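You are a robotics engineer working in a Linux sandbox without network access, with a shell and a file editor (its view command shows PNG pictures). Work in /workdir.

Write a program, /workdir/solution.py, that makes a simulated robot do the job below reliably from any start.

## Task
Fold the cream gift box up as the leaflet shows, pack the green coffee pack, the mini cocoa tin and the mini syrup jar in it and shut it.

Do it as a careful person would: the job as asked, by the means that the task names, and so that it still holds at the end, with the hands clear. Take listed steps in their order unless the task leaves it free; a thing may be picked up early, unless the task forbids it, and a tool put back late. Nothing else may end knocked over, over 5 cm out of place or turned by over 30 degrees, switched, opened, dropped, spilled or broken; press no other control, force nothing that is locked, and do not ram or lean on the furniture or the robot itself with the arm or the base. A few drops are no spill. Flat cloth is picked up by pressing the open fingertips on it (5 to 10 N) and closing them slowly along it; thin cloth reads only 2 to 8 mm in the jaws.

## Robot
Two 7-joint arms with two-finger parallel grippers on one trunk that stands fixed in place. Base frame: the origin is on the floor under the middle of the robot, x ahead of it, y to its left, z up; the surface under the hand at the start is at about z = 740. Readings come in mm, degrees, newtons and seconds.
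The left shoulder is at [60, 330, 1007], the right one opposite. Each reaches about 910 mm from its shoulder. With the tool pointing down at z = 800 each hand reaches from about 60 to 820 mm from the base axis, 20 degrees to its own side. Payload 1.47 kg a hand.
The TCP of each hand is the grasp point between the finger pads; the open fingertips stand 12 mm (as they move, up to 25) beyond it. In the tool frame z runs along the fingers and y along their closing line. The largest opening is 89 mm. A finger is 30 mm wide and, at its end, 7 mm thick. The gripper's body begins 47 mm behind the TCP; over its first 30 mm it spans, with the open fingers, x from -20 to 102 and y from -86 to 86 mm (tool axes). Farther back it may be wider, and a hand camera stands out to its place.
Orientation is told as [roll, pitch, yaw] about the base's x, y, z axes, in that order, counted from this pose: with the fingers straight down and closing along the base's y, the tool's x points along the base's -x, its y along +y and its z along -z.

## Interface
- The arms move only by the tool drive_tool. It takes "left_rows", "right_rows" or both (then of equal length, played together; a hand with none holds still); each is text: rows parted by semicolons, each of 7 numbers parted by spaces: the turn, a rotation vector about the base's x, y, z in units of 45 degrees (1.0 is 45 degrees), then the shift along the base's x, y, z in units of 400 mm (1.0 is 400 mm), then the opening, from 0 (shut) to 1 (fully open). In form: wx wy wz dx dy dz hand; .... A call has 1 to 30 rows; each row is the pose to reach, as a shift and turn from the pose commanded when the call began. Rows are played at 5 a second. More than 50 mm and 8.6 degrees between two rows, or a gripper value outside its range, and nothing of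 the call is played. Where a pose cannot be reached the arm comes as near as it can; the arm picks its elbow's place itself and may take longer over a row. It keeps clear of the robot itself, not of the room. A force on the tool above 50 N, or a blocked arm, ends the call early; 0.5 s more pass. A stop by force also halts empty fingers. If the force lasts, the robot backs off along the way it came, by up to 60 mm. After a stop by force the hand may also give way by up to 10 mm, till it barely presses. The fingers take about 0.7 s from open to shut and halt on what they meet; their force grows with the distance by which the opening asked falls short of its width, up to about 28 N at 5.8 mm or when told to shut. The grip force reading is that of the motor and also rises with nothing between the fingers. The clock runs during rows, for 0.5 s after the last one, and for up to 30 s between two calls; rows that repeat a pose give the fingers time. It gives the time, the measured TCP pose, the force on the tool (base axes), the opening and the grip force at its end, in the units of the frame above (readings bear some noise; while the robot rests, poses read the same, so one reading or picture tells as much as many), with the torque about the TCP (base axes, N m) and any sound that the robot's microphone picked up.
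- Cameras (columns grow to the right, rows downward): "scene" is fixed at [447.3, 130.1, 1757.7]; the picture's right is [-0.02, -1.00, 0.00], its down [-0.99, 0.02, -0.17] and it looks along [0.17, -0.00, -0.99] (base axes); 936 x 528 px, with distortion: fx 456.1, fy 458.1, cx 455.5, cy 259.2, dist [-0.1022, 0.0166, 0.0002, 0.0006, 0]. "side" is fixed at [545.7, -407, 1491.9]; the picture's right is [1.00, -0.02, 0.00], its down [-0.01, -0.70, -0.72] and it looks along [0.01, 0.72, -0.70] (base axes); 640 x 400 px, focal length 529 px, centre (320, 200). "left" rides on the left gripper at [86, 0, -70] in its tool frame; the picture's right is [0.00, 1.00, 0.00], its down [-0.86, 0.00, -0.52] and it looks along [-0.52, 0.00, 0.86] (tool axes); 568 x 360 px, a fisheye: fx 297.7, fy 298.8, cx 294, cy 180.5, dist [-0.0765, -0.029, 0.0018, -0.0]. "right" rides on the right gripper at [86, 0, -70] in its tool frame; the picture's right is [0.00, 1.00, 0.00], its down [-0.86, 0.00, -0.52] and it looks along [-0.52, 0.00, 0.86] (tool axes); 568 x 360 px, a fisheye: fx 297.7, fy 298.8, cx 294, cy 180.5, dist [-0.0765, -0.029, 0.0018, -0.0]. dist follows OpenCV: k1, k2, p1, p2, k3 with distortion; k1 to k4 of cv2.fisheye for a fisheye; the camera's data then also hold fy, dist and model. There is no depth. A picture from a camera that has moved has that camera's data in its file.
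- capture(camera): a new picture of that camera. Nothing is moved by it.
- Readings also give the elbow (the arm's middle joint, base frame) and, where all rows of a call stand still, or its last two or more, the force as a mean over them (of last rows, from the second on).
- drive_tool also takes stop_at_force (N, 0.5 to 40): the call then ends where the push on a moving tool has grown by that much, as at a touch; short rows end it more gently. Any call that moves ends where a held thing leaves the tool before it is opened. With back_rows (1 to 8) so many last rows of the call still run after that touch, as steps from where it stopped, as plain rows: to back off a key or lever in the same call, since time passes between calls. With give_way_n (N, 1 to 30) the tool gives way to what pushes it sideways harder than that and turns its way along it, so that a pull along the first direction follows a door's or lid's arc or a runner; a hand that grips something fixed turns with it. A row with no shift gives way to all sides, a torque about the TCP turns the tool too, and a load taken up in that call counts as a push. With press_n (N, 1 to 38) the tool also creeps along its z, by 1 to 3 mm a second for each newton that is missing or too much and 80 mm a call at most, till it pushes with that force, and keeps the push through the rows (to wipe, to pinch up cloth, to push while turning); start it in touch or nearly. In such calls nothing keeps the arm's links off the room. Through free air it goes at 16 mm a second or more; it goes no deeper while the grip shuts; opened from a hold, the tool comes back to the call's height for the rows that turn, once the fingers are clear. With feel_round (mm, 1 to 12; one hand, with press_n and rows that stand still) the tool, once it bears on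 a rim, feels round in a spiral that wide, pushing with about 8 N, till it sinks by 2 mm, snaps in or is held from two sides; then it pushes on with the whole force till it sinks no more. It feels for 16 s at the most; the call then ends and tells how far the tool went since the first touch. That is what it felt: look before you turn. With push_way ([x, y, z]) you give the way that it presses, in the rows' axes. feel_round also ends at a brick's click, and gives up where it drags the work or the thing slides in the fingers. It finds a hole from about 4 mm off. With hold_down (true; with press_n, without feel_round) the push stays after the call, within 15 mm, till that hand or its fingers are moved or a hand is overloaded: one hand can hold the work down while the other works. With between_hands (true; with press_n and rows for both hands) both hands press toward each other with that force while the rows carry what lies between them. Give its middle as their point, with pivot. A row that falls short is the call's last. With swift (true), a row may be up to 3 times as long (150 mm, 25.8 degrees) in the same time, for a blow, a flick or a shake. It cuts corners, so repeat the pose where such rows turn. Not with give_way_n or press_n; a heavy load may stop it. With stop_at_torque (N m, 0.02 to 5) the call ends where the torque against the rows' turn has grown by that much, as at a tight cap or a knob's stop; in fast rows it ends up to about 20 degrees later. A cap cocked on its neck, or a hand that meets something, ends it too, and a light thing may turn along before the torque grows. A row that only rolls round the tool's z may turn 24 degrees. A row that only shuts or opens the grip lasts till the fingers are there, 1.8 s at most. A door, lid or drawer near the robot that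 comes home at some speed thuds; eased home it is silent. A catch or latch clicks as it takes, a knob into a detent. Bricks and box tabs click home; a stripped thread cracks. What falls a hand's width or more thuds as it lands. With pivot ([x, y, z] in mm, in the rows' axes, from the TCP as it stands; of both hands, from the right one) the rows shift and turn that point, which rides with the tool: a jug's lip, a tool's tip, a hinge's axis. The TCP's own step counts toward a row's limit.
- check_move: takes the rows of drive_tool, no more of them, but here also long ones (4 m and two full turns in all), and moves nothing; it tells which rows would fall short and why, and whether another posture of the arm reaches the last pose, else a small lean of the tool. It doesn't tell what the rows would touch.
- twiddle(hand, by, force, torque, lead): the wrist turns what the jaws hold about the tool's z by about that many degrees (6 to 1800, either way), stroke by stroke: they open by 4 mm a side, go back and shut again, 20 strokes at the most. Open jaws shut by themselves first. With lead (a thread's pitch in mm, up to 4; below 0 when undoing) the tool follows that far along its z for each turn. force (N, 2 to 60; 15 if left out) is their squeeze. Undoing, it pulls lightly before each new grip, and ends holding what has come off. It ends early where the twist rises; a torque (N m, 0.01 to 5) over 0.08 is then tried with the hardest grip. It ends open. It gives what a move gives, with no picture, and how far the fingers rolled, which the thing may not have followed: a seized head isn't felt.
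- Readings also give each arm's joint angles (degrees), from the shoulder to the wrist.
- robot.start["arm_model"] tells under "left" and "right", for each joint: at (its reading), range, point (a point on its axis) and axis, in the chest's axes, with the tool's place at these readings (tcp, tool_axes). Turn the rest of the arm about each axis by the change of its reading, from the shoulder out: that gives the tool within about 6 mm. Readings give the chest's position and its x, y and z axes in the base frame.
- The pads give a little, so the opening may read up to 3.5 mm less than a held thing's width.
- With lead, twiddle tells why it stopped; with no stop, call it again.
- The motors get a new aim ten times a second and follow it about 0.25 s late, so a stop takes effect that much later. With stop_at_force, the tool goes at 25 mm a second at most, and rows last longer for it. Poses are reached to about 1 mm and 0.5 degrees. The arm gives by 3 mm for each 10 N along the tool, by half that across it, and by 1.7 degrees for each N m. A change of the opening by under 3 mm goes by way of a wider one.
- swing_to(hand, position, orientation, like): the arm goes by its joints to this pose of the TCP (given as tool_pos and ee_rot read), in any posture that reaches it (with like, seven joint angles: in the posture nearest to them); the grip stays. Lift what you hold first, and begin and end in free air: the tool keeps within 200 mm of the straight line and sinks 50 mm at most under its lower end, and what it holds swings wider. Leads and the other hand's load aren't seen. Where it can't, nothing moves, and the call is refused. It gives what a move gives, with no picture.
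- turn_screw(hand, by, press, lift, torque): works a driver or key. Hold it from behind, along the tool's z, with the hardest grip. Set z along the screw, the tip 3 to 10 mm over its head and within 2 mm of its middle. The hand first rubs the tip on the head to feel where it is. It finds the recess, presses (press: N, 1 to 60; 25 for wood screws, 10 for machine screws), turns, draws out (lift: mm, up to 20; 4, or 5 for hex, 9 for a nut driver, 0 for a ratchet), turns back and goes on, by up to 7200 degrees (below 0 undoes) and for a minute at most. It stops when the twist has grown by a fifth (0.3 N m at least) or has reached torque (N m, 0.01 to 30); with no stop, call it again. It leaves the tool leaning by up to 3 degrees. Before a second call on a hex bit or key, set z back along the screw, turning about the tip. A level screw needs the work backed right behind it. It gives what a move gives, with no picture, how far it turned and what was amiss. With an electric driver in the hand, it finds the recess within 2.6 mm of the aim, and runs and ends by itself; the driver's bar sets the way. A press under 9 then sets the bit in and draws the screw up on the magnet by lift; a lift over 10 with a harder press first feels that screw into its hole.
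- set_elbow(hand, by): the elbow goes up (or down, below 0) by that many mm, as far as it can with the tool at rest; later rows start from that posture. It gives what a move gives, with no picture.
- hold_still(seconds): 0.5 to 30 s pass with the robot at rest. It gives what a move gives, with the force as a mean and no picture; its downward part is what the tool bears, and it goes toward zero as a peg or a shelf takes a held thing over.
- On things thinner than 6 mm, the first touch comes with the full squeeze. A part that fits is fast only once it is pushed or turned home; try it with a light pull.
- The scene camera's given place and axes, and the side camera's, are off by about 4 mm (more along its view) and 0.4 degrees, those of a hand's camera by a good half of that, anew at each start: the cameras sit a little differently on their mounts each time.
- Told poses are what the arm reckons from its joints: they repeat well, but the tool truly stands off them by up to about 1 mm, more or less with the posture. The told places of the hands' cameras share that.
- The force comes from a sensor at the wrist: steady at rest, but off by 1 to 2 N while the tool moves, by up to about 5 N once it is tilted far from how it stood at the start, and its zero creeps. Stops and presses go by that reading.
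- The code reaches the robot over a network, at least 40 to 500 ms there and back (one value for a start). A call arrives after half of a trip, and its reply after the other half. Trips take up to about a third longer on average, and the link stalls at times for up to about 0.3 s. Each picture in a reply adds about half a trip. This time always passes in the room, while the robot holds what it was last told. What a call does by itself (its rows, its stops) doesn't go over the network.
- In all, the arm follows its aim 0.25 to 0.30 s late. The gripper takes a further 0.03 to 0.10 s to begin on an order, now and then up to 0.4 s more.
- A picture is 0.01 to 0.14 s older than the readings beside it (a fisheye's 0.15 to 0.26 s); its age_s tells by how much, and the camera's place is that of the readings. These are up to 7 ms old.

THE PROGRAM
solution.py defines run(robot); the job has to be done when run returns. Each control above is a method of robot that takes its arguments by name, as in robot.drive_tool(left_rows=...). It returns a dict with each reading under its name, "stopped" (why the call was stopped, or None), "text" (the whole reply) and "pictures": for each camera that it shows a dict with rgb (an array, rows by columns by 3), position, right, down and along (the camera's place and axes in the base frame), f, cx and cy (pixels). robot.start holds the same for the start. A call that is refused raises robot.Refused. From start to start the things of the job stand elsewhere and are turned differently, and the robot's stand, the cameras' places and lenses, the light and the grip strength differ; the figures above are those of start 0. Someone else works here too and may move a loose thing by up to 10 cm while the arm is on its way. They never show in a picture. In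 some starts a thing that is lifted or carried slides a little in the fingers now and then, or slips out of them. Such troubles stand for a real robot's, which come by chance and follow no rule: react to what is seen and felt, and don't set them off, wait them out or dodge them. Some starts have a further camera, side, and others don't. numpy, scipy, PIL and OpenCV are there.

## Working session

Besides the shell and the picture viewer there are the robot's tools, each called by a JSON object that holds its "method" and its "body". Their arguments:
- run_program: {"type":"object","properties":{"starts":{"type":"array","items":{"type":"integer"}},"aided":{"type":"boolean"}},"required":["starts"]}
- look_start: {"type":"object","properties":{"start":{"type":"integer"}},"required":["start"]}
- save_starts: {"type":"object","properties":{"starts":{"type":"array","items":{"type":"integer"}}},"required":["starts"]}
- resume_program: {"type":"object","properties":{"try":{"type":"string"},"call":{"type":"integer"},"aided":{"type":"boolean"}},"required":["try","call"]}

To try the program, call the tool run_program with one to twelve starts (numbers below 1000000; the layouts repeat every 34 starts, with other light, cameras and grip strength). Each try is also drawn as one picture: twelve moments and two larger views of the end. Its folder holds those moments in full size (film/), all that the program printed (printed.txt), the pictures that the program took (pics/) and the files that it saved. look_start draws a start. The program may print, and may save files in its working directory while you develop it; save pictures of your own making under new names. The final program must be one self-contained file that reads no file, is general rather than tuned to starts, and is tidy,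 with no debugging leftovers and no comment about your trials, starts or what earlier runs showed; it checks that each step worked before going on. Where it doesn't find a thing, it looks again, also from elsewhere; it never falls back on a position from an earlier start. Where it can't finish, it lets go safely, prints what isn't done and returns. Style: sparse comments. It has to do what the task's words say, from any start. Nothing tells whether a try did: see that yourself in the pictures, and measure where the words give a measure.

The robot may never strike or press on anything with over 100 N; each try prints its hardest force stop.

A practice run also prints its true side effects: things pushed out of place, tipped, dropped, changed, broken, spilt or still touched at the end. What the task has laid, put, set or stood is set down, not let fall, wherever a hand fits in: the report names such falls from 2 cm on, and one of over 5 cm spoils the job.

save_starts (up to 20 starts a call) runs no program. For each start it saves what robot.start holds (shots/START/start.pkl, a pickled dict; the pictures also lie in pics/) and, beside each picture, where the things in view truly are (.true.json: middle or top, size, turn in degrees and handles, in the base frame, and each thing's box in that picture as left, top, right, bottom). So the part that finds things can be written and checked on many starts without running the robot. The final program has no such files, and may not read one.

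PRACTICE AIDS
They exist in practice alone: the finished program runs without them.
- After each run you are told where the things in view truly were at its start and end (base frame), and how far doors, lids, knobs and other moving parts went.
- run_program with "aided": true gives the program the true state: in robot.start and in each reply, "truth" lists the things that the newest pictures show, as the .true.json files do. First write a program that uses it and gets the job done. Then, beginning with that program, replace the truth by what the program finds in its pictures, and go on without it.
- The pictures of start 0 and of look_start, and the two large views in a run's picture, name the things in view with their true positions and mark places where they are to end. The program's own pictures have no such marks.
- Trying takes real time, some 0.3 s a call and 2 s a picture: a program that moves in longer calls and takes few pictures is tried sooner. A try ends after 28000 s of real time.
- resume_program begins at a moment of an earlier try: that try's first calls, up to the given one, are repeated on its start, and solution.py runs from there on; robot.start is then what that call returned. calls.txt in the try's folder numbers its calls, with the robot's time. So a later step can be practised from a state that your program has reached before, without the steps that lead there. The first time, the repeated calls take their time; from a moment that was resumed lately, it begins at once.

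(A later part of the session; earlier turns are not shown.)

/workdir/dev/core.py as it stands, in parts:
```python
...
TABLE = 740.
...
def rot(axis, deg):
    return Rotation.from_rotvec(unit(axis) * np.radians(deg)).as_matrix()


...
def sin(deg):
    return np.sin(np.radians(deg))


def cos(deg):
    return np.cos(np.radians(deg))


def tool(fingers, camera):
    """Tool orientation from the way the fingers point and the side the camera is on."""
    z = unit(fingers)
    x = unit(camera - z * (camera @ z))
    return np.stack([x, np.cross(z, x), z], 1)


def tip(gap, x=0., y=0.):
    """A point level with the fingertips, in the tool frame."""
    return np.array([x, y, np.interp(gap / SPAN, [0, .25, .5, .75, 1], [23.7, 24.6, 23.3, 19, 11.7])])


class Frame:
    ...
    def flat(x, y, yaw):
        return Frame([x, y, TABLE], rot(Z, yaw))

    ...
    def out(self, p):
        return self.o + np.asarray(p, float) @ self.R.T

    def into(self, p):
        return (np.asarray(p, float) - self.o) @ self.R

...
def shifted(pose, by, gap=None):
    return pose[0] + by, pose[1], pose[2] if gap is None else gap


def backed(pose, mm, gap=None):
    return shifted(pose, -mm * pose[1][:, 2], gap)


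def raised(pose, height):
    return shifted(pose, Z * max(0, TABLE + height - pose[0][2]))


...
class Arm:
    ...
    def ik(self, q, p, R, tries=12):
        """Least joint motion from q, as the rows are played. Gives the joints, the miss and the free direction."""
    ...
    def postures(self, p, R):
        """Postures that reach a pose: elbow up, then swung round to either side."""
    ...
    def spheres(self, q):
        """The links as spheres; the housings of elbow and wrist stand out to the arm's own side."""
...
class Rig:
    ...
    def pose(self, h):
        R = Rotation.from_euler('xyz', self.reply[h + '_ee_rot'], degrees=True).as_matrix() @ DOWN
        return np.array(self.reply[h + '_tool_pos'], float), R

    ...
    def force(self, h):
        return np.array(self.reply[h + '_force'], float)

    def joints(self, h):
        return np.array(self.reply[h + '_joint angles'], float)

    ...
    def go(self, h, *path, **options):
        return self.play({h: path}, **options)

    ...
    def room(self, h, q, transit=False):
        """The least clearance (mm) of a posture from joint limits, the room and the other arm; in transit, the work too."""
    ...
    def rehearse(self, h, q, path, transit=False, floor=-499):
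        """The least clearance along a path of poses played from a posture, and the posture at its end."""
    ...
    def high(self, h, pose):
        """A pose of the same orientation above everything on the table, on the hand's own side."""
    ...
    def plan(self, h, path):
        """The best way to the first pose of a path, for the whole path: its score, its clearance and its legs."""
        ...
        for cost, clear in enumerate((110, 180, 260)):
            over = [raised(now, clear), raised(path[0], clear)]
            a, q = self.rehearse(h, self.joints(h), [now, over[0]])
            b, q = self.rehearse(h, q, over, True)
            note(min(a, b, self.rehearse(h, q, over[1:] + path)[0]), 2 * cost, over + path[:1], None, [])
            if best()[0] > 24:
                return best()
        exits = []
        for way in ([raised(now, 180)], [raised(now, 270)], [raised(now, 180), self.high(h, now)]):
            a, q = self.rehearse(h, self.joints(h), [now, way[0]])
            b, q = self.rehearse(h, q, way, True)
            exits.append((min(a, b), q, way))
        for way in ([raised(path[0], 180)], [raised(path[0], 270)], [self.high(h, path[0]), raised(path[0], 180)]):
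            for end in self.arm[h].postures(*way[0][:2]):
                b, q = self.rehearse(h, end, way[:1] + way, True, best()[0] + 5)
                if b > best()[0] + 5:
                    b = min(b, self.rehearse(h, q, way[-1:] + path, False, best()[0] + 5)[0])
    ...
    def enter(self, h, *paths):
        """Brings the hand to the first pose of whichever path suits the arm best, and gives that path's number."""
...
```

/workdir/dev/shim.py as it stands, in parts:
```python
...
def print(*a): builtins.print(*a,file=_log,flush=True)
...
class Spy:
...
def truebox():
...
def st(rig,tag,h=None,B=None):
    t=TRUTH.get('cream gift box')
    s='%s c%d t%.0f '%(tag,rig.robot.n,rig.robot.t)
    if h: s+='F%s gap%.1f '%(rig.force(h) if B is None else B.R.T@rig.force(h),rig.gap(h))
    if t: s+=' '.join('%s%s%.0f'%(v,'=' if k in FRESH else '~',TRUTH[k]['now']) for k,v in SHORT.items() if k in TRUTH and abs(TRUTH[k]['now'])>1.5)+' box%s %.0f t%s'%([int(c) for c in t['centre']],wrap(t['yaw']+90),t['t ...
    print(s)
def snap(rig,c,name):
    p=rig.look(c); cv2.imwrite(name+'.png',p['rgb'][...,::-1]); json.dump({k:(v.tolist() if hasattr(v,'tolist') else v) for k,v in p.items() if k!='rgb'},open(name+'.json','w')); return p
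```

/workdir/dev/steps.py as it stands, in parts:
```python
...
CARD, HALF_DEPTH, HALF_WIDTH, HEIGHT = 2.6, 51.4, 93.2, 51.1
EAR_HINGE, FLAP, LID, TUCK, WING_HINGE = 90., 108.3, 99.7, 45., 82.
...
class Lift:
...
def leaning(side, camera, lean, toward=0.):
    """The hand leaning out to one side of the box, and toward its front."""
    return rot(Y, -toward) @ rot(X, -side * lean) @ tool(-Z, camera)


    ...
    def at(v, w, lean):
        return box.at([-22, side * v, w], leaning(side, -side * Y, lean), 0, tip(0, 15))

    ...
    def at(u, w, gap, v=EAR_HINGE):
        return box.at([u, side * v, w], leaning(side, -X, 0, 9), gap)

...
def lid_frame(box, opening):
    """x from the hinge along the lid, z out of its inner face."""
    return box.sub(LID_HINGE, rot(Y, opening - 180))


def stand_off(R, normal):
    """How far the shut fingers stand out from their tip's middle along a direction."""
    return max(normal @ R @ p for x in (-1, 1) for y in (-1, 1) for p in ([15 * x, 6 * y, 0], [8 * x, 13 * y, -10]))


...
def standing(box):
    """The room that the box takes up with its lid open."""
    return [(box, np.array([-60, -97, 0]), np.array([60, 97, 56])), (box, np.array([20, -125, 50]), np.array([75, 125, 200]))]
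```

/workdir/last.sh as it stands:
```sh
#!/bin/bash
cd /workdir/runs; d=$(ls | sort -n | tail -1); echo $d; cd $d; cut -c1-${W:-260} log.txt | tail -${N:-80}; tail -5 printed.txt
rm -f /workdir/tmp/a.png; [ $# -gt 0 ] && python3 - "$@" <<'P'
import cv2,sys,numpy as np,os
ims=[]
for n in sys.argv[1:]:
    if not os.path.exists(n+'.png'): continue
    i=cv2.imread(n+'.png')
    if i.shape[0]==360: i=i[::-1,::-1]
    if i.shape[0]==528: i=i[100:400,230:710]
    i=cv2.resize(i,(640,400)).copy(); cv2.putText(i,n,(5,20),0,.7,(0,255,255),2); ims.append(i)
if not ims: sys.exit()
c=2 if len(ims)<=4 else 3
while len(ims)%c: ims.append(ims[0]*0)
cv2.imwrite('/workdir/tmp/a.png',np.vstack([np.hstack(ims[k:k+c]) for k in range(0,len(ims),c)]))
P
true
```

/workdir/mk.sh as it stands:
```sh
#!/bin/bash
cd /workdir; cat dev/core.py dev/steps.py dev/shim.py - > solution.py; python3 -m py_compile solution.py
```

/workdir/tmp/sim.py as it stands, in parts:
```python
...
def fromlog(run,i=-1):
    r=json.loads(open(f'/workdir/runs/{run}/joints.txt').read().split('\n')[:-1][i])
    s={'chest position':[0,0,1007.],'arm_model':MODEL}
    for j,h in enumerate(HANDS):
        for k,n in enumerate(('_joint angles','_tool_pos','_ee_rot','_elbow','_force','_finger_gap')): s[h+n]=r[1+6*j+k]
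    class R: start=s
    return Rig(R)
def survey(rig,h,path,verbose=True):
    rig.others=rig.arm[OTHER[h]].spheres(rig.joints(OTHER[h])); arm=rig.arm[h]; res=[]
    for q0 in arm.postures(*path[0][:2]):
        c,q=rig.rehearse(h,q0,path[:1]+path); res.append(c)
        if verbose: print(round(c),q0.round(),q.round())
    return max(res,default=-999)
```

View /workdir/runs/040_start0/film/11_494s.png

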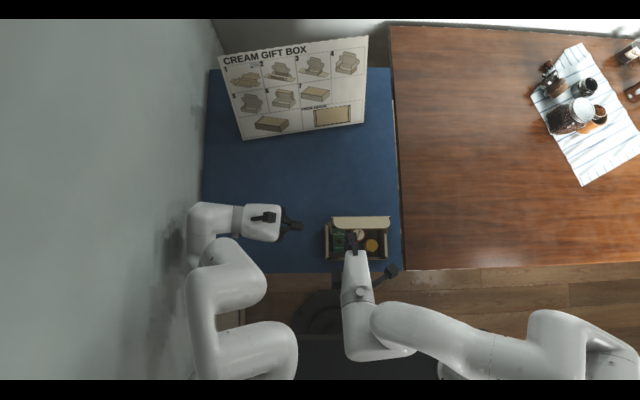

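```bash
cd /workdir; cat >> dev/steps.py <<'E'


def shut_lid(rig, box):
    """The right hand takes the corner of lid and tuck between its fingers; the left one backs the box."""
    def corner(opening, bend, slant, wide=0., r=27.):
        gap = (r * sin(bend) + CARD) / cos(slant) + wide
        R = tool([-cos(slant), 0, sin(slant)], -Y)
        finger = np.sign(R[2, 1])
        return lid_frame(box, opening).at([LID + r * cos(bend) + CARD / 2, 0, r * sin(bend)], R, gap, tip(gap, 0, finger * gap / 2))

    def on_lid(opening, gap, sink=0.):
        R = tool([-cos(40), 0, sin(40)], -Y)
        return lid_frame(box, opening).at([LID - 26, 0, sink - CARD / 2], R, gap, tip(gap, 0, -np.sign(R[2, 1]) * gap / 2))

    R = leaning(1, X, 45, -15)
    stop = box.at([HALF_DEPTH + 4.5 + stand_off(R, -X), 15, 24], R, 0)
    rig.enter('left', [shifted(stop, box.R @ [25, 50, 50]), shifted(stop, box.R @ [12, 0, 0]), stop])
    rig.go('left', shifted(stop, box.R @ [12, 0, 0]), stop, step=20)
    st(rig,'stop','left')
    take = [backed(corner(95, 56, 20, 22), 30), corner(95, 56, 20, 22), corner(95, 80, 20, 12), corner(93, 100, 22, 5)]
    swing = [corner(o, 100, min(115 - o, 40)) for o in (85, 75, 65, 55, 45, 36, 29, 23, 18)]
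    down = [on_lid(17, 56), on_lid(8, 56), on_lid(0, 56)]
    rig.enter('right', take + swing + down)
    for k,p in enumerate(take + swing + down):
        rig.go('right', p, step=12, turn=5); st(rig,'lid %s'%rig.force('left'),'right')
        if k in (3,9,12,15): snap(rig,'side','s%d'%k); snap(rig,'right','r%d'%k)
    rig.go('right', backed(rig.cmd['right'], 50), step=12)
    snap(rig,'side','s20'); st(rig,'free','right')
E
./mk.sh <<'E'
def run(robot):
    rig=Rig(Spy(robot)); rig.wall,rig.leaflet=499,800
    snap(rig,'side','s0'); B=truebox(); print(B.o,B.yaw); rig.solids=standing(B)
    shut_lid(rig,B)
    robot.hold_still(seconds=3); snap(rig,'side','s21'); st(rig,'end')
E
```

```text
(no output)
```

{"method": "resume_program", "body": {"try": "040_start0", "call": 355, "aided": true}}

```text
start 0: the program crashed; ended at 503 s after 5 calls; force stops 0; side effects: gift back is still touched; picture: runs/041_start0/film.png
truly, at the start (base frame, mm): cream gift box middle [500.0, 100.0, 741.0], turned -89.0 degrees; green coffee pack middle [675.0, 408.0, 756.0], turned -120.0 degrees; cream gift box inside top [504.0, 100.0, 743.0], turned -89.0 degrees; mini cocoa tin middle [722.0, 264.0, 758.0], turned 23.0 degrees; mini syrup jar middle [490.0, 388.0, 760.0], turned 74.0 degrees; cream gift box right front ear middle [428.0, -14.0, 741.0], turned to -0.0 degrees (shut 90.0, open 0.0); cream gift box right outer wall middle [503.0, -19.0, 741.0], turned to -0.0 degrees (shut 90.0, open 0.0); cream gift box front wall middle [424.0, 98.0, 741.0], turned to 0.0 degrees (shut 90.0, open 0.0); cream gift box right wall top middle [504.0, -48.0, 741.0], turned to -0.0 degrees (shut 90.0, open 0.0); cream gift box right inner wall middle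 [505.0, -76.0, 741.0], turned to 0.0 degrees (shut 90.0, open 0.0); cream gift box right back ear middle [579.0, -10.0, 741.0], turned to 0.0 degrees (shut 90.0, open 0.0); cream gift box back wall middle [577.0, 102.0, 741.0], turned to -0.0 degrees (shut 90.0, open 0.0); cream gift box left front ear middle [422.0, 210.0, 741.0], turned to -0.0 degrees (shut 90.0, open 0.0); cream gift box left outer wall middle [497.0, 219.0, 741.0], turned to -0.0 degrees (shut 90.0, open 0.0); cream gift box right lid wing middle [656.0, 3.0, 741.0], turned to 0.0 degrees (shut 90.0, open 0.0); cream gift box lid middle [653.0, 104.0, 741.0], turned to -0.0 degrees (shut 90.0, open 0.0)
truly, at the end (base frame, mm): cream gift box middle [467.0, -20.0, 741.0], turned -91.0 degrees; green coffee pack middle [473.0, 31.0, 759.0], turned 91.0 degrees; cream gift box inside top [471.0, -20.0, 743.0], turned -91.0 degrees; mini cocoa tin middle [488.0, -29.0, 761.0], turned -23.0 degrees; mini syrup jar middle [452.0, -69.0, 763.0], turned -62.0 degrees; cream gift box back wall middle [521.0, -21.0, 767.0], turned to 84.2 degrees (shut 90.0, open 0.0); cream gift box lid middle [528.0, -21.0, 842.0], turned to 1.5 degrees (shut 90.0, open 0.0); cream gift box tuck flap middle [514.0, -21.0, 905.0], turned to 56.3 degrees (shut 90.0, open 0.0); cream gift box left lid wing middle [511.0, 60.0, 844.0], turned to 93.5 degrees (shut 90.0, open 0.0); cream gift box left inner wall middle [469.0, 66.0, 768.0], turned to 90.8 degrees (shut 90.0, open 0.0); cream gift box left wall top middle [469.0, 70.0, 793.0], turned to 88.4 degrees (shut 90.0, open 0.0); cream gift box left outer wall middle [469.0, 74.0, 767.0], turned to 89.4 degrees (shut 90.0, open 0.0); cream gift box left front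 ear middle [437.0, 71.0, 768.0], turned to 89.3 degrees (shut 90.0, open 0.0); cream gift box front wall middle [413.0, -19.0, 767.0], turned to 83.4 degrees (shut 90.0, open 0.0); cream gift box right lid wing middle [508.0, -101.0, 844.0], turned to 95.4 degrees (shut 90.0, open 0.0); cream gift box right inner wall middle [465.0, -106.0, 768.0], turned to 91.6 degrees (shut 90.0, open 0.0)
truly, parts that move: cream gift box right front ear turns from 90 (shut) to 0 (open) degrees: -0 at the start, -0 to 89.4 on the way, 89.3 at the end; cream gift box right outer wall turns from 90 (shut) to 0 (open) degrees: -0 at the start, -0 to 89.4 on the way, 89.4 at the end; cream gift box front wall turns from 90 (shut) to 0 (open) degrees: 0 at the start, 0 to 83.5 on the way, 83.4 at the end; cream gift box right wall top turns from 90 (shut) to 0 (open) degrees: -0 at the start, -0 to 87.7 on the way, 87.6 at the end; cream gift box right inner wall turns from 90 (shut) to 0 (open) degrees: 0 at the start, 0 to 91.6 on the way, 91.6 at the end; cream gift box right back ear turns from 90 (shut) to 0 (open) degrees: 0 at the start, 0 to 0 on the way, 0 at the end; cream gift box back wall turns from 90 (shut) to 0 (open) degrees: -0 at the start, -0 to 85.3 on the way, 84.2 at the end; cream gift box left front ear turns from 90 (shut) to 0 (open) degrees: -0 at the start, -0 to 89.5 on the way, 89.3 at the end
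Traceback (most recent call last):
  File "solution.py", line 800, in run
    shut_lid(rig,B)
    ~~~~~~~~^^^^^^^
  File "solution.py", line 744, in shut_lid
    rig.enter('right', take + swing + down)
    ~~~~~~~~~^^^^^^^^^^^^^^^^^^^^^^^^^^^^^^
  File "solution.py", line 373, in enter
    raise Trouble('the %s arm has no room for its next move' % h)
<run_path>.Trouble: the right arm has no room for its next move
```

```bash
cd /workdir; ./last.sh s3 s9 s12 s15 s21 r12
```

```text
041_start0
[468.2 -15.3 740. ] -0.09536188753103543
   enter left 0 38
   swing left [ 36.  22. -31.  94.  58.  84.  -4.] [ 34.  22. -29.  94.  57.  83.  -4.] 499.9
stop c5 t503 F[-0.7  0.1  0.5] gap0.0 F=83 B=84 tuck=56 Lfe=89 Lbe~89 Lo=89 Lt=88 Li=91 Lw=94 Rt~88 Ri=92 Rw=95 box[467, -20, 741] -1 t0
   enter right 0 -1
    rig.enter('right', take + swing + down)
    ~~~~~~~~~^^^^^^^^^^^^^^^^^^^^^^^^^^^^^^
  File "solution.py", line 373, in enter
    raise Trouble('the %s arm has no room for its next move' % h)
<run_path>.Trouble: the right arm has no room for its next move
```

```bash
cd /workdir; cat tmp/sim.py; cat runs/041_start0/calls.txt | tail -6 | cut -c1-200; python3 - <<'E'
import json
for l in open('/workdir/runs/041_start0/joints.txt'): 
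    r=json.loads(l); print(r[0],r[2],r[3],r[5])
E
```

```text
import sys,os,json; sys.path.insert(0,'/workdir'); os.chdir('/workdir/tmp')
from solution import *
import builtins; print=builtins.print
def fromlog(run,i=-1):
    r=json.loads(open(f'/workdir/runs/{run}/joints.txt').read().split('\n')[:-1][i])
    s={'chest position':[0,0,1007.],'arm_model':MODEL}
    for j,h in enumerate(HANDS):
        for k,n in enumerate(('_joint angles','_tool_pos','_ee_rot','_elbow','_force','_finger_gap')): s[h+n]=r[1+6*j+k]
    class R: start=s
    return Rig(R)
def survey(rig,h,path,verbose=True):
    rig.others=rig.arm[OTHER[h]].spheres(rig.joints(OTHER[h])); arm=rig.arm[h]; res=[]
    for q0 in arm.postures(*path[0][:2]):
        c,q=rig.rehearse(h,q0,path[:1]+path); res.append(c)
        if verbose: print(round(c),q0.round(),q.round())
    return max(res,default=-999)
355 494.4 s drive_tool
356 494.5 s capture
357 495.7 s drive_tool
358 499.9 s swing_to
359 501.3 s drive_tool
360 502.9 s drive_tool
0 [510.2, 168.1, 867.7] [24.7, 78.0, 109.3] [-1.5, -1.0, 0.5]
2 [510.4, 167.7, 920.0] [24.5, 77.9, 109.1] [-1.3, -1.1, 0.6]
3 [568.8, 66.4, 1009.3] [44.8, -15.2, 179.9] [-0.9, -0.1, 0.3]
4 [569.5, 66.5, 830.2] [44.9, -15.1, 179.9] [-0.9, -0.4, 0.7]
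5 [543.7, 15.8, 780.0] [44.9, -15.2, 179.9] [-0.7, 0.1, 0.5]
```

View /workdir/runs/041_start0/film.png

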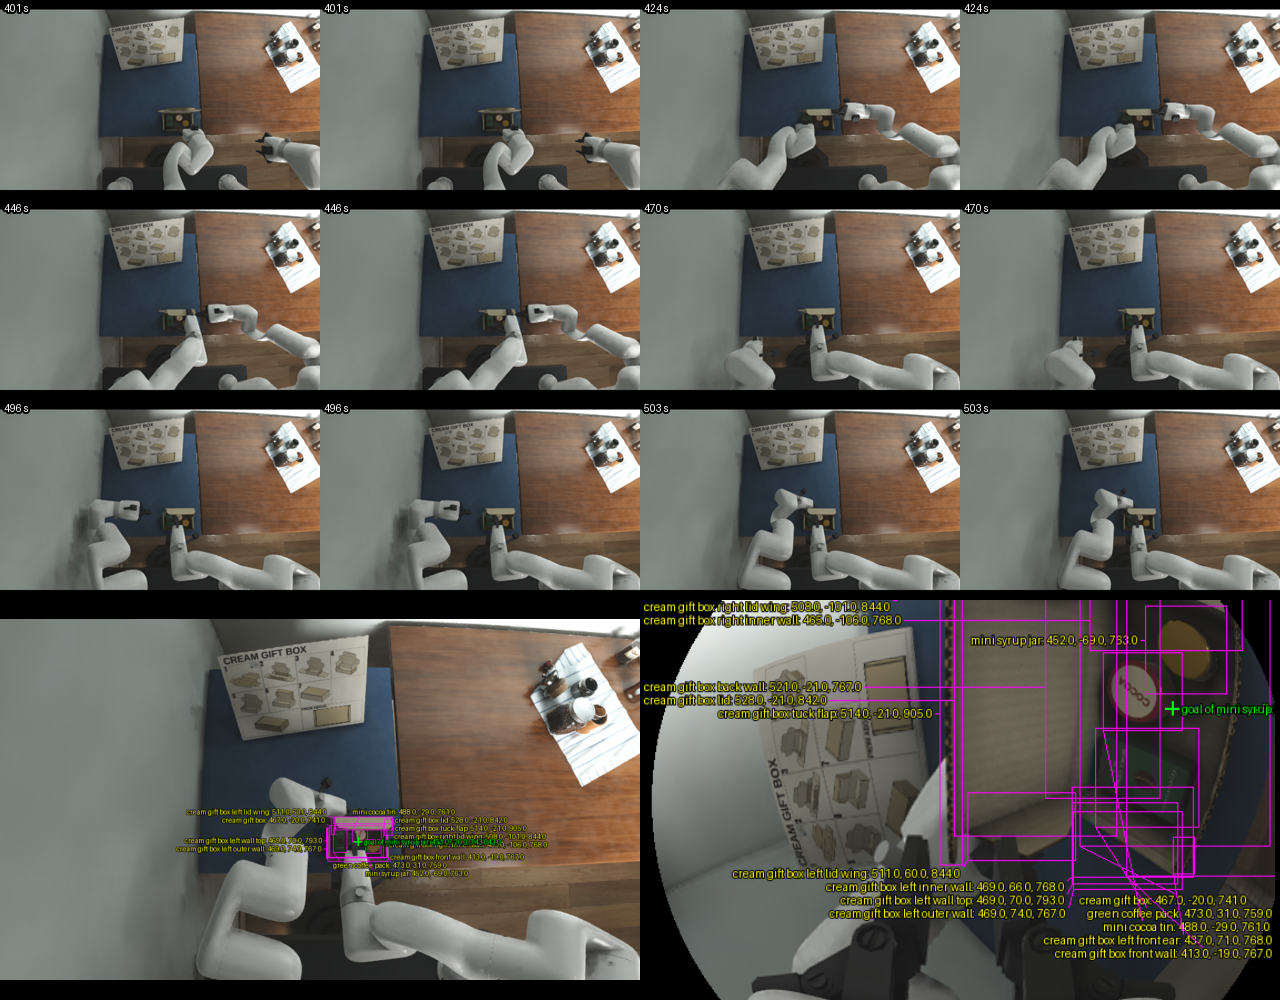

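```bash
cd /workdir; cat >> tmp/sim.py <<'E'
def handpts(gap):
    """points on the hand's hull (tool frame)"""
    t=tip(gap)[2]; P=[]
    for s in(-1,1):
        for d,xw,th in((0,15,6),(10,15,6),(10,8,13),(25,15,6),(40,8,13),(40,15,6),(55,12,20)):
            for x in(-xw,0,xw): P+= [[x,s*(gap/2+th),t-d],[x,s*gap/2,t-d]]
        for d in(58,72): P+=[[x,s*(52+gap*.3),23.7-d] for x in(-12,12)]
    for d in(70,85,100,120,150):
        P+=[[x,y,23.7-d] for x in(-20,0,37) for y in(-52,-26,0,26,52)]
    P+=[[x,y,23.7-d] for x in(-58,-33) for y in(-25,25) for d in(108,146)]
    P+=[[86+x,y,-70+z] for x in(-18,18) for y in(-18,18) for z in(-18,18)]
    return np.array(P,float)
def dist(pose,solids):
    P=pose[0]+handpts(pose[2])@pose[1].T; out=[]
    for f,lo,hi in solids:
        p=f.into(P); d=np.linalg.norm(p-np.clip(p,lo,hi),axis=1); out.append(d.min())
    return np.round(out,1),round(P[:,2].min()-TABLE,1)
def why(rig,h,q,transit=False):
    arm=rig.arm[h]; c,r,n=arm.spheres(q),arm.RADII,arm.LINKS
    apart=np.linalg.norm(c[:,None]-rig.others[None],axis=2)-r[:,None]-r[None]; apart[n:,n:]+=15 if transit else 40
    return dict(lim=round((3*np.minimum(q-arm.low,arm.high-q)).min()),wall=round((rig.wall-c[:,1]-r).min()),table=round((c[:n,2]-r[:n]-TABLE).min()),apart=(round(apart.min()),tuple(map(int,np.unravel_index(apart.argmin(),apart.shape)))),sing=round(3*np.hypot(q[[1,5]],(np.abs(q[[2,4]])-90)/2).min()-30))
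E
cd tmp; cat > t.py <<'E'
from sim import *
rig=fromlog('041_start0'); rig.wall,rig.leaflet=499,800
box=Frame.flat(468,-15,0); rig.solids=standing(box)
lid=(lid_frame(box,95),np.array([10,-82,-1.3]),np.array([100,82,42]))
for yaw in(0,-15,-30):
  for away in(15,25,35):
    R=rot(Z,yaw)@leaning(1,X,45,-away)
    stop = box.at([HALF_DEPTH + 4.5 + stand_off(R, -X), 15, 24], R, 0)
    print(yaw,away,dist(stop,[lid]),round(survey(rig,'left',[stop],False)))
def corner(opening, bend, slant, wide=0., r=27.):
    gap = (r * sin(bend) + CARD) / cos(slant) + wide
    R = tool([-cos(slant), 0, sin(slant)], -Y)
    finger = np.sign(R[2, 1])
    return lid_frame(box, opening).at([LID + r * cos(bend) + CARD / 2, 0, r * sin(bend)], R, gap, tip(gap, 0, finger * gap / 2))
take = [backed(corner(95, 56, 20, 22), 30), corner(95, 56, 20, 22), corner(95, 80, 20, 12), corner(93, 100, 22, 5)]
swing = [corner(o, 100, min(115 - o, 40)) for o in (85, 75, 65, 55, 45, 36, 29, 23, 18)]
survey(rig,'right',take+swing)
arm=rig.arm['right']; q=arm.postures(*take[0][:2])[0]
for p in take+swing:
    q=arm.ik(q,*p[:2])[0]; print(p[0].round(),why(rig,'right',q))
print(rig.plan('right',take+swing)[:2], why(rig,'right',rig.joints('right')))
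E
python3 t.py
```

```text
0 15 (array([0.]), np.float64(16.0)) 90
0 25 (array([0.]), np.float64(13.8)) 111
0 35 (array([12.7]), np.float64(-2.2)) 120
-15 15 (array([0.]), np.float64(16.0)) 109
-15 25 (array([8.1]), np.float64(13.8)) 117
-15 35 (array([18.7]), np.float64(-2.2)) 118
-30 15 (array([7.5]), np.float64(16.0)) 111
-30 25 (array([17.7]), np.float64(13.8)) 111
-30 35 (array([19.3]), np.float64(-2.2)) 120
-47 [ 33.  51. -13.  44.  21. 108. 115.] [ 77.  10. -34. 139. -61.  19. 191.]
33 [ 41.  54. -35.  43.  36. 112. 109.] [119.  26. -71. 144.  -6.   7. 150.]
45 [ 46.  60. -55.  42.  51. 117. 105.] [130.  52. -75. 138.  66.  22.  97.]
70 [ 49.  66. -75.  40.  68. 124. 102.] [135.  89. -88. 136.  91.  56.  89.]
2 [ 50.  73. -94.  40.  86. 131. 101.] [134. 117. -96. 137. 104.  82.  92.]
-75 [  48.   79. -112.   40.  105.  137.  101.] [ 128.  143. -107.  138.  118.  104.   99.]
-59 [ 24.  50.   8.  45.   6. 106. 121.] [ 47.   9.  -3. 138. -67.  23. 195.]
-65 [ 15.  53.  29.  45.  -8. 107. 127.] [ 22.   9.  22. 137. -71.  26. 197.]
-72 [  8.  58.  50.  44. -23. 109. 133.] [ -2.  13.  47. 137. -76.  31. 199.]
-81 [  4.  65.  70.  43. -40. 113. 139.] [-27.  31.  76. 136. -88.  49. 202.]
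-73 [  3.  72.  89.  41. -57. 119. 143.] [ -32.   63.   90.  137. -103.   79.  199.]
[556. -15. 947.] {'lim': 142, 'wall': 459, 'table': 265, 'apart': (88, (12, 9)), 'sing': 161}
[543. -15. 920.] {'lim': 183, 'wall': 459, 'table': 273, 'apart': (79, (16, 14)), 'sing': 149}
[536. -15. 912.] {'lim': 187, 'wall': 459, 'table': 276, 'apart': (74, (16, 14)), 'sing': 144}
[529. -15. 904.] {'lim': 188, 'wall': 459, 'table': 278, 'apart': (70, (16, 14)), 'sing': 140}
[514. -15. 900.] {'lim': 187, 'wall': 459, 'table': 282, 'apart': (73, (12, 9)), 'sing': 133}
[501. -15. 892.] {'lim': 187, 'wall': 459, 'table': 285, 'apart': (73, (12, 9)), 'sing': 128}
[484. -15. 886.] {'lim': 181, 'wall': 459, 'table': 298, 'apart': (74, (12, 9)), 'sing': 105}
[468. -15. 878.] {'lim': 165, 'wall': 459, 'table': 305, 'apart': (81, (12, 9)), 'sing': 90}
[454. -15. 867.] {'lim': 139, 'wall': 459, 'table': 307, 'apart': (87, (10, 6)), 'sing': 81}
[443. -15. 855.] {'lim': 100, 'wall': 459, 'table': 287, 'apart': (92, (10, 6)), 'sing': 74}
[436. -15. 845.] {'lim': 54, 'wall': 459, 'table': 268, 'apart': (105, (10, 6)), 'sing': 69}
[431. -15. 835.] {'lim': 2, 'wall': 459, 'table': 251, 'apart': (119, (16, 16)), 'sing': 60}
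[428. -15. 827.] {'lim': -47, 'wall': 459, 'table': 232, 'apart': (119, (16, 16)), 'sing': 41}
(np.float64(-14.221328732749102), np.float64(-0.8772476242922309)) {'lim': 68, 'wall': 421, 'table': 291, 'apart': (88, (16, 9)), 'sing': 40}
```

```bash
cd /workdir; python3 - <<'E'
import re
s=open('dev/steps.py').read()
s=s.replace("R = leaning(1, X, 45, -15)\n","R = rot(Z, -25) @ leaning(1, X, 45, -25)\n")
s=s.replace("stop = box.at([HALF_DEPTH + 4.5 + stand_off(R, -X), 15, 24], R, 0)","stop = box.at([HALF_DEPTH + 4.5 + stand_off(R, -X), 0, 26], R, 0)")
open('dev/steps.py','w').write(s)
s=open('dev/core.py').read()
s=s.replace("for way in ([raised(now, 180)], [raised(now, 270)], [raised(now, 180), self.high(h, now)]):","for way in ([raised(now, 180)], [raised(now, 270)], [raised(backed(now, 70), 220)], [raised(now, 180), self.high(h, now)]):")
open('dev/core.py','w').write(s)
E
./mk.sh <<'E'
def run(robot):
    rig=Rig(Spy(robot)); rig.wall,rig.leaflet=499,800
    snap(rig,'side','s0'); B=truebox(); print(B.o,B.yaw); rig.solids=standing(B)
    shut_lid(rig,B)
    robot.hold_still(seconds=3); snap(rig,'side','s21'); st(rig,'end')
E
```

```text
(no output)
```

{"method": "resume_program", "body": {"try": "040_start0", "call": 355, "aided": true}}

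```text
start 0: the program crashed; ended at 503 s after 3 calls; force stops 0; side effects: none; picture: runs/042_start0/film.png
truly, at the start (base frame, mm): cream gift box middle [500.0, 100.0, 741.0], turned -89.0 degrees; green coffee pack middle [675.0, 408.0, 756.0], turned -120.0 degrees; cream gift box inside top [504.0, 100.0, 743.0], turned -89.0 degrees; mini cocoa tin middle [722.0, 264.0, 758.0], turned 23.0 degrees; mini syrup jar middle [490.0, 388.0, 760.0], turned 74.0 degrees; cream gift box right front ear middle [428.0, -14.0, 741.0], turned to -0.0 degrees (shut 90.0, open 0.0); cream gift box right outer wall middle [503.0, -19.0, 741.0], turned to -0.0 degrees (shut 90.0, open 0.0); cream gift box front wall middle [424.0, 98.0, 741.0], turned to 0.0 degrees (shut 90.0, open 0.0); cream gift box right wall top middle [504.0, -48.0, 741.0], turned to -0.0 degrees (shut 90.0, open 0.0); cream gift box right inner wall middle [505.0, -76.0, 741.0], turned to 0.0 degrees (shut 90.0, open 0.0); cream gift box right back ear middle [579.0, -10.0, 741.0], turned to 0.0 degrees (shut 90.0, open 0.0); cream gift box back wall middle [577.0, 102.0, 741.0], turned to -0.0 degrees (shut 90.0, open 0.0); cream gift box left front ear middle [422.0, 210.0, 741.0], turned to -0.0 degrees (shut 90.0, open 0.0); cream gift box left outer wall middle [497.0, 219.0, 741.0], turned to -0.0 degrees (shut 90.0, open 0.0); cream gift box right lid wing middle [656.0, 3.0, 741.0], turned to 0.0 degrees (shut 90.0, open 0.0); cream gift box lid middle [653.0, 104.0, 741.0], turned to -0.0 degrees (shut 90.0, open 0.0)
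truly, at the end (base frame, mm): cream gift box middle [468.0, -15.0, 741.0], turned -90.0 degrees; green coffee pack middle [472.0, 36.0, 759.0], turned 92.0 degrees; cream gift box inside top [472.0, -15.0, 743.0], turned -90.0 degrees; mini cocoa tin middle [489.0, -25.0, 761.0], turned -22.0 degrees; mini syrup jar middle [454.0, -65.0, 763.0], turned -61.0 degrees; cream gift box back wall middle [522.0, -16.0, 767.0], turned to 84.2 degrees (shut 90.0, open 0.0); cream gift box lid middle [528.0, -16.0, 842.0], turned to 1.3 degrees (shut 90.0, open 0.0); cream gift box tuck flap middle [515.0, -16.0, 905.0], turned to 56.4 degrees (shut 90.0, open 0.0); cream gift box left back ear middle [500.0, 75.0, 768.0], turned to 89.4 degrees (shut 90.0, open 0.0); cream gift box left lid wing middle [510.0, 65.0, 844.0], turned to 93.4 degrees (shut 90.0, open 0.0); cream gift box left inner wall middle [468.0, 71.0, 768.0], turned to 90.8 degrees (shut 90.0, open 0.0); cream gift box left wall top middle [468.0, 75.0, 793.0], turned to 88.4 degrees (shut 90.0, open 0.0); cream gift box left outer wall middle [468.0, 78.0, 767.0], turned to 89.4 degrees (shut 90.0, open 0.0); cream gift box right lid wing middle [510.0, -96.0, 844.0], turned to 95.4 degrees (shut 90.0, open 0.0); cream gift box right inner wall middle [468.0, -102.0, 768.0], turned to 91.6 degrees (shut 90.0, open 0.0); cream gift box right wall top middle [468.0, -106.0, 793.0], turned to 87.6 degrees (shut 90.0, open 0.0)
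truly, parts that move: cream gift box right front ear turns from 90 (shut) to 0 (open) degrees: -0 at the start, -0 to -0 on the way, -0 at the end; cream gift box right outer wall turns from 90 (shut) to 0 (open) degrees: -0 at the start, -0 to -0 on the way, -0 at the end; cream gift box front wall turns from 90 (shut) to 0 (open) degrees: 0 at the start, 0 to 83.4 on the way, 83.4 at the end; cream gift box right wall top turns from 90 (shut) to 0 (open) degrees: -0 at the start, -0 to 87.6 on the way, 87.6 at the end; cream gift box right inner wall turns from 90 (shut) to 0 (open) degrees: 0 at the start, 0 to 91.6 on the way, 91.6 at the end; cream gift box right back ear turns from 90 (shut) to 0 (open) degrees: 0 at the start, 0 to 0 on the way, 0 at the end; cream gift box back wall turns from 90 (shut) to 0 (open) degrees: -0 at the start, -0 to 84.2 on the way, 84.2 at the end; cream gift box left front ear turns from 90 (shut) to 0 (open) degrees: -0 at the start, -0 to 89.3 on the way, 89.3 at the end
Traceback (most recent call last):
  File "solution.py", line 800, in run
    shut_lid(rig,B)
    ~~~~~~~~^^^^^^^
  File "solution.py", line 744, in shut_lid
    rig.enter('right', take + swing + down)
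    ~~~~~~~~~^^^^^^^^^^^^^^^^^^^^^^^^^^^^^^
  File "solution.py", line 373, in enter
    raise Trouble('the %s arm has no room for its next move' % h)
<run_path>.Trouble: the right arm has no room for its next move
```

```bash
cd /workdir; ./last.sh s3 s9 s12 s15 s21 r12
```

```text
042_start0
[468.2 -15.3 740. ] -0.09536188753103543
   enter left 0 18
stop c3 t503 F[-1.  -0.3  0.7] gap0.0 F~83 B=84 tuck=56 Lfe~89 Lbe=89 Lo=89 Lt=88 Li=91 Lw=93 Rt=88 Ri=92 Rw=95 box[468, -15, 741] 0 t0
   enter right 0 -1
    rig.enter('right', take + swing + down)
    ~~~~~~~~~^^^^^^^^^^^^^^^^^^^^^^^^^^^^^^
  File "solution.py", line 373, in enter
    raise Trouble('the %s arm has no room for its next move' % h)
<run_path>.Trouble: the right arm has no room for its next move
```

```bash
cd /workdir/tmp; cat > t.py <<'E'
from sim import *
rig=fromlog('042_start0'); rig.wall,rig.leaflet=499,800
box=Frame.flat(468,-15,0); rig.solids=standing(box)
h='right'; rig.others=rig.arm['left'].spheres(rig.joints('left')); now=rig.cmd[h]
print(now[0],now[1].round(2),rig.joints(h))
for way in ([raised(now, 180)], [raised(now, 270)], [raised(backed(now, 70), 220)], [raised(now, 180), rig.high(h, now)]):
    a, q = rig.rehearse(h, rig.joints(h), [now, way[0]])
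    b, q = rig.rehearse(h, q, way, True); print(a,b,q.round(),why(rig,h,q,True),rig.room(h,q,True))
def corner(opening, bend, slant, wide=0., r=27.):
    gap = (r * sin(bend) + CARD) / cos(slant) + wide
    R = tool([-cos(slant), 0, sin(slant)], -Y)
    finger = np.sign(R[2, 1])
    return lid_frame(box, opening).at([LID + r * cos(bend) + CARD / 2, 0, r * sin(bend)], R, gap, tip(gap, 0, finger * gap / 2))
p=backed(corner(95, 56, 20, 22), 30)
for q in rig.arm[h].postures(*p[:2])[:5]: print(rig.room(h,q,True),why(rig,h,q,True))
def on_lid(opening, gap, sink=0.):
    R = tool([-cos(40), 0, sin(40)], -Y)
    return lid_frame(box, opening).at([LID - 26, 0, sink - CARD / 2], R, gap, tip(gap, 0, -np.sign(R[2, 1]) * gap / 2))
take = [backed(corner(95, 56, 20, 22), 30), corner(95, 56, 20, 22), corner(95, 80, 20, 12), corner(93, 100, 22, 5)]
swing = [corner(o, 100, min(115 - o, 40)) for o in (85, 75, 65, 55, 45, 36, 29, 23, 18)]
down = [on_lid(17, 56), on_lid(8, 56), on_lid(0, 56)]
survey(rig,h,take+swing+down)
E
python3 t.py
```

```text
[454.7  23.2 944.2] [[-0.  -0.6  0.8]
 [-1.  -0.  -0. ]
 [ 0.  -0.8 -0.6]] [ 148.9  -23.2  -88.6  132.3  -93.6   61.4 -152.5]
12.58113906148155 inf [ 149.  -23.  -89.  132.  -94.   61. -152.] {'lim': 68, 'wall': 420, 'table': 291, 'apart': (13, (11, 5)), 'sing': 40} 12.58113906148155
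-20.47142646307583 inf [ 135.  -24.  -72.  129.  -87.   64. -162.] {'lim': 39, 'wall': 421, 'table': 299, 'apart': (-20, (12, 5)), 'sing': 47} -20.47142646307583
8.025792441020485 inf [ 134.  -24.  -65.  136.  -85.   69. -155.] {'lim': 59, 'wall': 421, 'table': 300, 'apart': (11, (12, 5)), 'sing': 53} 11.30075958434361
12.58113906148155 -5.82207634809825 [  91.  -57.  -50.  156.  -99.   66. -177.] {'lim': -6, 'wall': 614, 'table': 264, 'apart': (171, (12, 5)), 'sing': 151} -5.82207634809825
-0.8207624931344633 {'lim': 142, 'wall': 459, 'table': 265, 'apart': (46, (12, 9)), 'sing': 161}
-0.8671606480533622 {'lim': 139, 'wall': 459, 'table': 268, 'apart': (46, (12, 9)), 'sing': 153}
-0.8672444505954875 {'lim': 134, 'wall': 459, 'table': 268, 'apart': (46, (12, 9)), 'sing': 156}
-0.8663088053452821 {'lim': 130, 'wall': 459, 'table': 266, 'apart': (46, (12, 9)), 'sing': 169}
-0.864900654538312 {'lim': 128, 'wall': 459, 'table': 262, 'apart': (46, (12, 9)), 'sing': 188}
-200 [ 33.  51. -13.  44.  21. 108. 115.] [  90.   21.  -38.  138. -101.   28.  242.]
15 [ 41.  54. -35.  43.  36. 112. 109.] [127.  55. -66. 149.   3. -11. 167.]
-9 [ 46.  60. -55.  42.  51. 117. 105.] [125.  59. -54. 135.  97.  -6.  83.]
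14 [ 49.  66. -75.  40.  68. 124. 102.] [148. 102. -72. 139. 104.  38. 100.]
-35 [ 50.  73. -94.  40.  86. 131. 101.] [158. 130. -74. 141. 112.  63. 109.]
-115 [  48.   79. -112.   40.  105.  137.  101.] [173. 154. -66. 143. 122.  85. 118.]
-191 [ 24.  50.   8.  45.   6. 106. 121.] [  56.   16.   -3.  139. -104.   38.  239.]
-185 [ 15.  53.  29.  45.  -8. 107. 127.] [  32.   17.   22.  140. -106.   44.  237.]
-178 [  8.  58.  50.  44. -23. 109. 133.] [  11.   22.   43.  140. -108.   52.  234.]
-165 [  4.  65.  70.  43. -40. 113. 139.] [  -8.   33.   63.  141. -112.   64.  230.]
-134 [  3.  72.  89.  41. -57. 119. 143.] [ -21.   58.   77.  143. -123.   86.  220.]
```

```bash
cd /workdir; python3 - <<'E'
s=open('dev/steps.py').read()
i=s.index("def shut_lid")
s=s[:i]+'''def lid_path(box, camera):
    def at(opening, x, z, gap, finger):
        slant = np.clip(40, 65 - opening, 115 - opening)
        R = tool([-cos(slant), 0, sin(slant)], camera)
        return lid_frame(box, opening).at([x, 0, z], R, gap, tip(gap, 0, finger * np.sign(R[2, 1]) * gap / 2))

    def corner(opening, bend, wide=0., r=27.):
        gap = (r * sin(bend) + CARD) / cos(np.clip(40, 65 - opening, 115 - opening)) + wide
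        return at(opening, LID + r * cos(bend) + CARD / 2, r * sin(bend), gap, 1)

    take = [backed(corner(95, 56, 22), 70), corner(95, 56, 22), corner(95, 80, 12), corner(93, 100, 5)]
    swing = [corner(o, 100) for o in (85, 75, 65, 55, 45, 36, 29, 23, 18)]
    return take + swing + [at(o, LID - 30, -CARD / 2, 60, -1) for o in (17, 8, 0)]


def shut_lid(rig, box):
    """The right hand takes the corner of lid and tuck between its fingers; the left one backs the box."""
    R = rot(Z, -25) @ leaning(1, X, 45, -25)
    stop = box.at([HALF_DEPTH + 4.5 + stand_off(R, -X), 0, 26], R, 0)
    rig.enter('left', [shifted(stop, box.R @ [25, 50, 50]), shifted(stop, box.R @ [12, 0, 0]), stop])
    rig.go('left', shifted(stop, box.R @ [12, 0, 0]), stop, step=20)
    st(rig,'stop','left')
    paths = [lid_path(box, camera) for camera in (-Y, Y)]
    for k,p in enumerate(paths[rig.enter('right', *paths)]):
        rig.go('right', p, step=12, turn=5); st(rig,'lid %s'%rig.force('left'),'right')
        if k in (3,9,12,15): snap(rig,'side','s%d'%k); snap(rig,'right','r%d'%k)
    rig.go('right', backed(rig.cmd['right'], 50), step=12)
    snap(rig,'side','s20'); st(rig,'free','right')
'''
open('dev/steps.py','w').write(s)
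E
./mk.sh <<'E'
def run(robot):
    rig=Rig(Spy(robot)); rig.wall,rig.leaflet=499,800
    snap(rig,'side','s0'); B=truebox(); print(B.o,B.yaw); rig.solids=standing(B)
    shut_lid(rig,B)
    robot.hold_still(seconds=3); snap(rig,'side','s21'); st(rig,'end')
E
cd tmp; cat > t.py <<'E'
from sim import *
rig=fromlog('042_start0'); rig.wall,rig.leaflet=499,800
box=Frame.flat(468,-15,0); rig.solids=standing(box)
for c in(-Y,Y):
    p=lid_path(box,c); print(survey(rig,'right',p,False),rig.plan('right',p)[:2])
front=(box,np.array([-58,-93,0]),np.array([-52,93,52]))
for q in p[-6:]: print(q[2],dist(q,[front]))
E
python3 t.py
```

```text
-999 (-500, -500)
-999 (np.float64(-512.0254236945884), -500)
38.10458987533705 (array([22.1]), np.float64(73.5))
39.27876280720674 (array([11.3]), np.float64(62.8))
42.800409855317916 (array([3.4]), np.float64(54.1))
60 (array([6.8]), np.float64(45.9))
60 (array([9.4]), np.float64(35.3))
60 (array([10.2]), np.float64(25.6))
```

```bash
cd /workdir; sed -i 's/115 - opening/97 - opening/g; s/take = \[backed(corner(95, 56, 22), 70), corner(95, 56, 22), corner(95, 80, 12), corner(93, 100, 5)\]/take = [backed(corner(95, 56, 16), 55), corner(95, 56, 16), corner(95, 75, 10), corner(93, 90, 4)]/' dev/steps.py
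./mk.sh <<'E'
def run(robot):
    rig=Rig(Spy(robot)); rig.wall,rig.leaflet=499,800
    snap(rig,'side','s0'); B=truebox(); print(B.o,B.yaw); rig.solids=standing(B)
    shut_lid(rig,B)
    robot.hold_still(seconds=3); snap(rig,'side','s21'); st(rig,'end')
E
cd tmp; python3 t.py
```

```text
15.140266763997019 (np.float64(-4.597396425278298), np.float64(8.025792441020485))
2.292881629943551 (np.float64(-8.70533203474966), np.float64(2.2896922996513496))
38.10458987533705 (array([22.1]), np.float64(73.5))
39.27876280720674 (array([11.3]), np.float64(62.8))
42.800409855317916 (array([3.4]), np.float64(54.1))
60 (array([6.8]), np.float64(45.9))
60 (array([9.4]), np.float64(35.3))
60 (array([10.2]), np.float64(25.6))
```

{"method": "resume_program", "body": {"try": "040_start0", "call": 355, "aided": true}}

```text
start 0: the program crashed; ended at 506 s after 5 calls; force stops 0; side effects: none; picture: runs/043_start0/film.png
truly, at the start (base frame, mm): cream gift box middle [500.0, 100.0, 741.0], turned -89.0 degrees; green coffee pack middle [675.0, 408.0, 756.0], turned -120.0 degrees; cream gift box inside top [504.0, 100.0, 743.0], turned -89.0 degrees; mini cocoa tin middle [722.0, 264.0, 758.0], turned 23.0 degrees; mini syrup jar middle [490.0, 388.0, 760.0], turned 74.0 degrees; cream gift box right front ear middle [428.0, -14.0, 741.0], turned to -0.0 degrees (shut 90.0, open 0.0); cream gift box right outer wall middle [503.0, -19.0, 741.0], turned to -0.0 degrees (shut 90.0, open 0.0); cream gift box front wall middle [424.0, 98.0, 741.0], turned to 0.0 degrees (shut 90.0, open 0.0); cream gift box right wall top middle [504.0, -48.0, 741.0], turned to -0.0 degrees (shut 90.0, open 0.0); cream gift box right inner wall middle [505.0, -76.0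, 741.0], turned to 0.0 degrees (shut 90.0, open 0.0); cream gift box right back ear middle [579.0, -10.0, 741.0], turned to 0.0 degrees (shut 90.0, open 0.0); cream gift box back wall middle [577.0, 102.0, 741.0], turned to -0.0 degrees (shut 90.0, open 0.0); cream gift box left front ear middle [422.0, 210.0, 741.0], turned to -0.0 degrees (shut 90.0, open 0.0); cream gift box left outer wall middle [497.0, 219.0, 741.0], turned to -0.0 degrees (shut 90.0, open 0.0); cream gift box right lid wing middle [656.0, 3.0, 741.0], turned to 0.0 degrees (shut 90.0, open 0.0); cream gift box lid middle [653.0, 104.0, 741.0], turned to -0.0 degrees (shut 90.0, open 0.0)
truly, at the end (base frame, mm): cream gift box middle [468.0, -15.0, 741.0], turned -90.0 degrees; green coffee pack middle [472.0, 36.0, 759.0], turned 92.0 degrees; cream gift box inside top [472.0, -15.0, 743.0], turned -90.0 degrees; mini cocoa tin middle [489.0, -24.0, 761.0], turned -22.0 degrees; mini syrup jar middle [454.0, -65.0, 763.0], turned -61.0 degrees; cream gift box back wall middle [522.0, -15.0, 767.0], turned to 84.2 degrees (shut 90.0, open 0.0); cream gift box lid middle [528.0, -15.0, 842.0], turned to 1.3 degrees (shut 90.0, open 0.0); cream gift box left back ear middle [500.0, 75.0, 768.0], turned to 89.4 degrees (shut 90.0, open 0.0); cream gift box left lid wing middle [510.0, 65.0, 844.0], turned to 93.4 degrees (shut 90.0, open 0.0); cream gift box left inner wall middle [468.0, 71.0, 768.0], turned to 90.8 degrees (shut 90.0, open 0.0); cream gift box left wall top middle [468.0, 75.0, 793.0], turned to 88.4 degrees (shut 90.0, open 0.0); cream gift box left outer wall middle [468.0, 78.0, 767.0], turned to 89.4 degrees (shut 90.0, open 0.0); cream gift box right lid wing middle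 [510.0, -96.0, 844.0], turned to 95.4 degrees (shut 90.0, open 0.0); cream gift box tuck flap middle [515.0, -16.0, 905.0], turned to 56.4 degrees (shut 90.0, open 0.0); cream gift box right inner wall middle [468.0, -102.0, 768.0], turned to 91.6 degrees (shut 90.0, open 0.0); cream gift box right wall top middle [468.0, -106.0, 793.0], turned to 87.6 degrees (shut 90.0, open 0.0)
truly, parts that move: cream gift box right front ear turns from 90 (shut) to 0 (open) degrees: -0 at the start, -0 to -0 on the way, -0 at the end; cream gift box right outer wall turns from 90 (shut) to 0 (open) degrees: -0 at the start, -0 to -0 on the way, -0 at the end; cream gift box front wall turns from 90 (shut) to 0 (open) degrees: 0 at the start, 0 to 83.4 on the way, 83.4 at the end; cream gift box right wall top turns from 90 (shut) to 0 (open) degrees: -0 at the start, -0 to 87.6 on the way, 87.6 at the end; cream gift box right inner wall turns from 90 (shut) to 0 (open) degrees: 0 at the start, 0 to 91.6 on the way, 91.6 at the end; cream gift box right back ear turns from 90 (shut) to 0 (open) degrees: 0 at the start, 0 to 0 on the way, 0 at the end; cream gift box back wall turns from 90 (shut) to 0 (open) degrees: -0 at the start, -0 to 84.2 on the way, 84.2 at the end; cream gift box left front ear turns from 90 (shut) to 0 (open) degrees: -0 at the start, -0 to 89.3 on the way, 89.3 at the end
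Traceback (most recent call last):
  File "solution.py", line 802, in run
    shut_lid(rig,B)
    ~~~~~~~~^^^^^^^
  File "solution.py", line 747, in shut_lid
    for k,p in enumerate(paths[rig.enter('right', *paths)]):
                               ~~~~~~~~~^^^^^^^^^^^^^^^^^
  File "solution.py", line 376, in enter
    self.swing(h, *swing)
    ~~~~~~~~~~^^^^^^^^^^^
  File "solution.py", line 386, in swing
    raise Trouble('a swing was stopped: ' + self.reply['stopped'])
<run_path>.Trouble: a swing was stopped: stopped (left hand): the arm was blocked (arm near the other arm); the commanded pose is now the measured one
```

```bash
cd /workdir; ./last.sh s3 s9 s12 s15 s21 r12
```

```text
043_start0
[468.2 -15.3 740. ] -0.09536188753103543
   enter left 0 18
stop c3 t503 F[-1.1 -0.4  0.7] gap0.0 F~83 B=84 tuck=56 Lfe~89 Lbe=89 Lo=89 Lt=88 Li=91 Lw=93 Rt=88 Ri=92 Rw=95 box[468, -15, 741] 0 t0
   enter right 0 9
   ! call 4  {'right hand out of reach, approached as far as the arm can': 'row 2 (row 2: the arm would meet the other arm; short by 12.0 mm and 0.0 degrees)'}
   ! call 5 stopped (left hand): the arm was blocked (arm near the other arm); the commanded pose is n {}
   swing right [ 69. -18. -41. 124.  -8.  76. 123.] [ 136.  -25.  -68.  135.  -86.   69. -150.] 505.8
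    self.swing(h, *swing)
    ~~~~~~~~~~^^^^^^^^^^^
  File "solution.py", line 386, in swing
    raise Trouble('a swing was stopped: ' + self.reply['stopped'])
<run_path>.Trouble: a swing was stopped: stopped (left hand): the arm was blocked (arm near the other arm); the commanded pose is now the measured one
```

View /workdir/tmp/a.png

```text
The path /workdir/tmp/a.png does not exist. Please provide a valid path.
```

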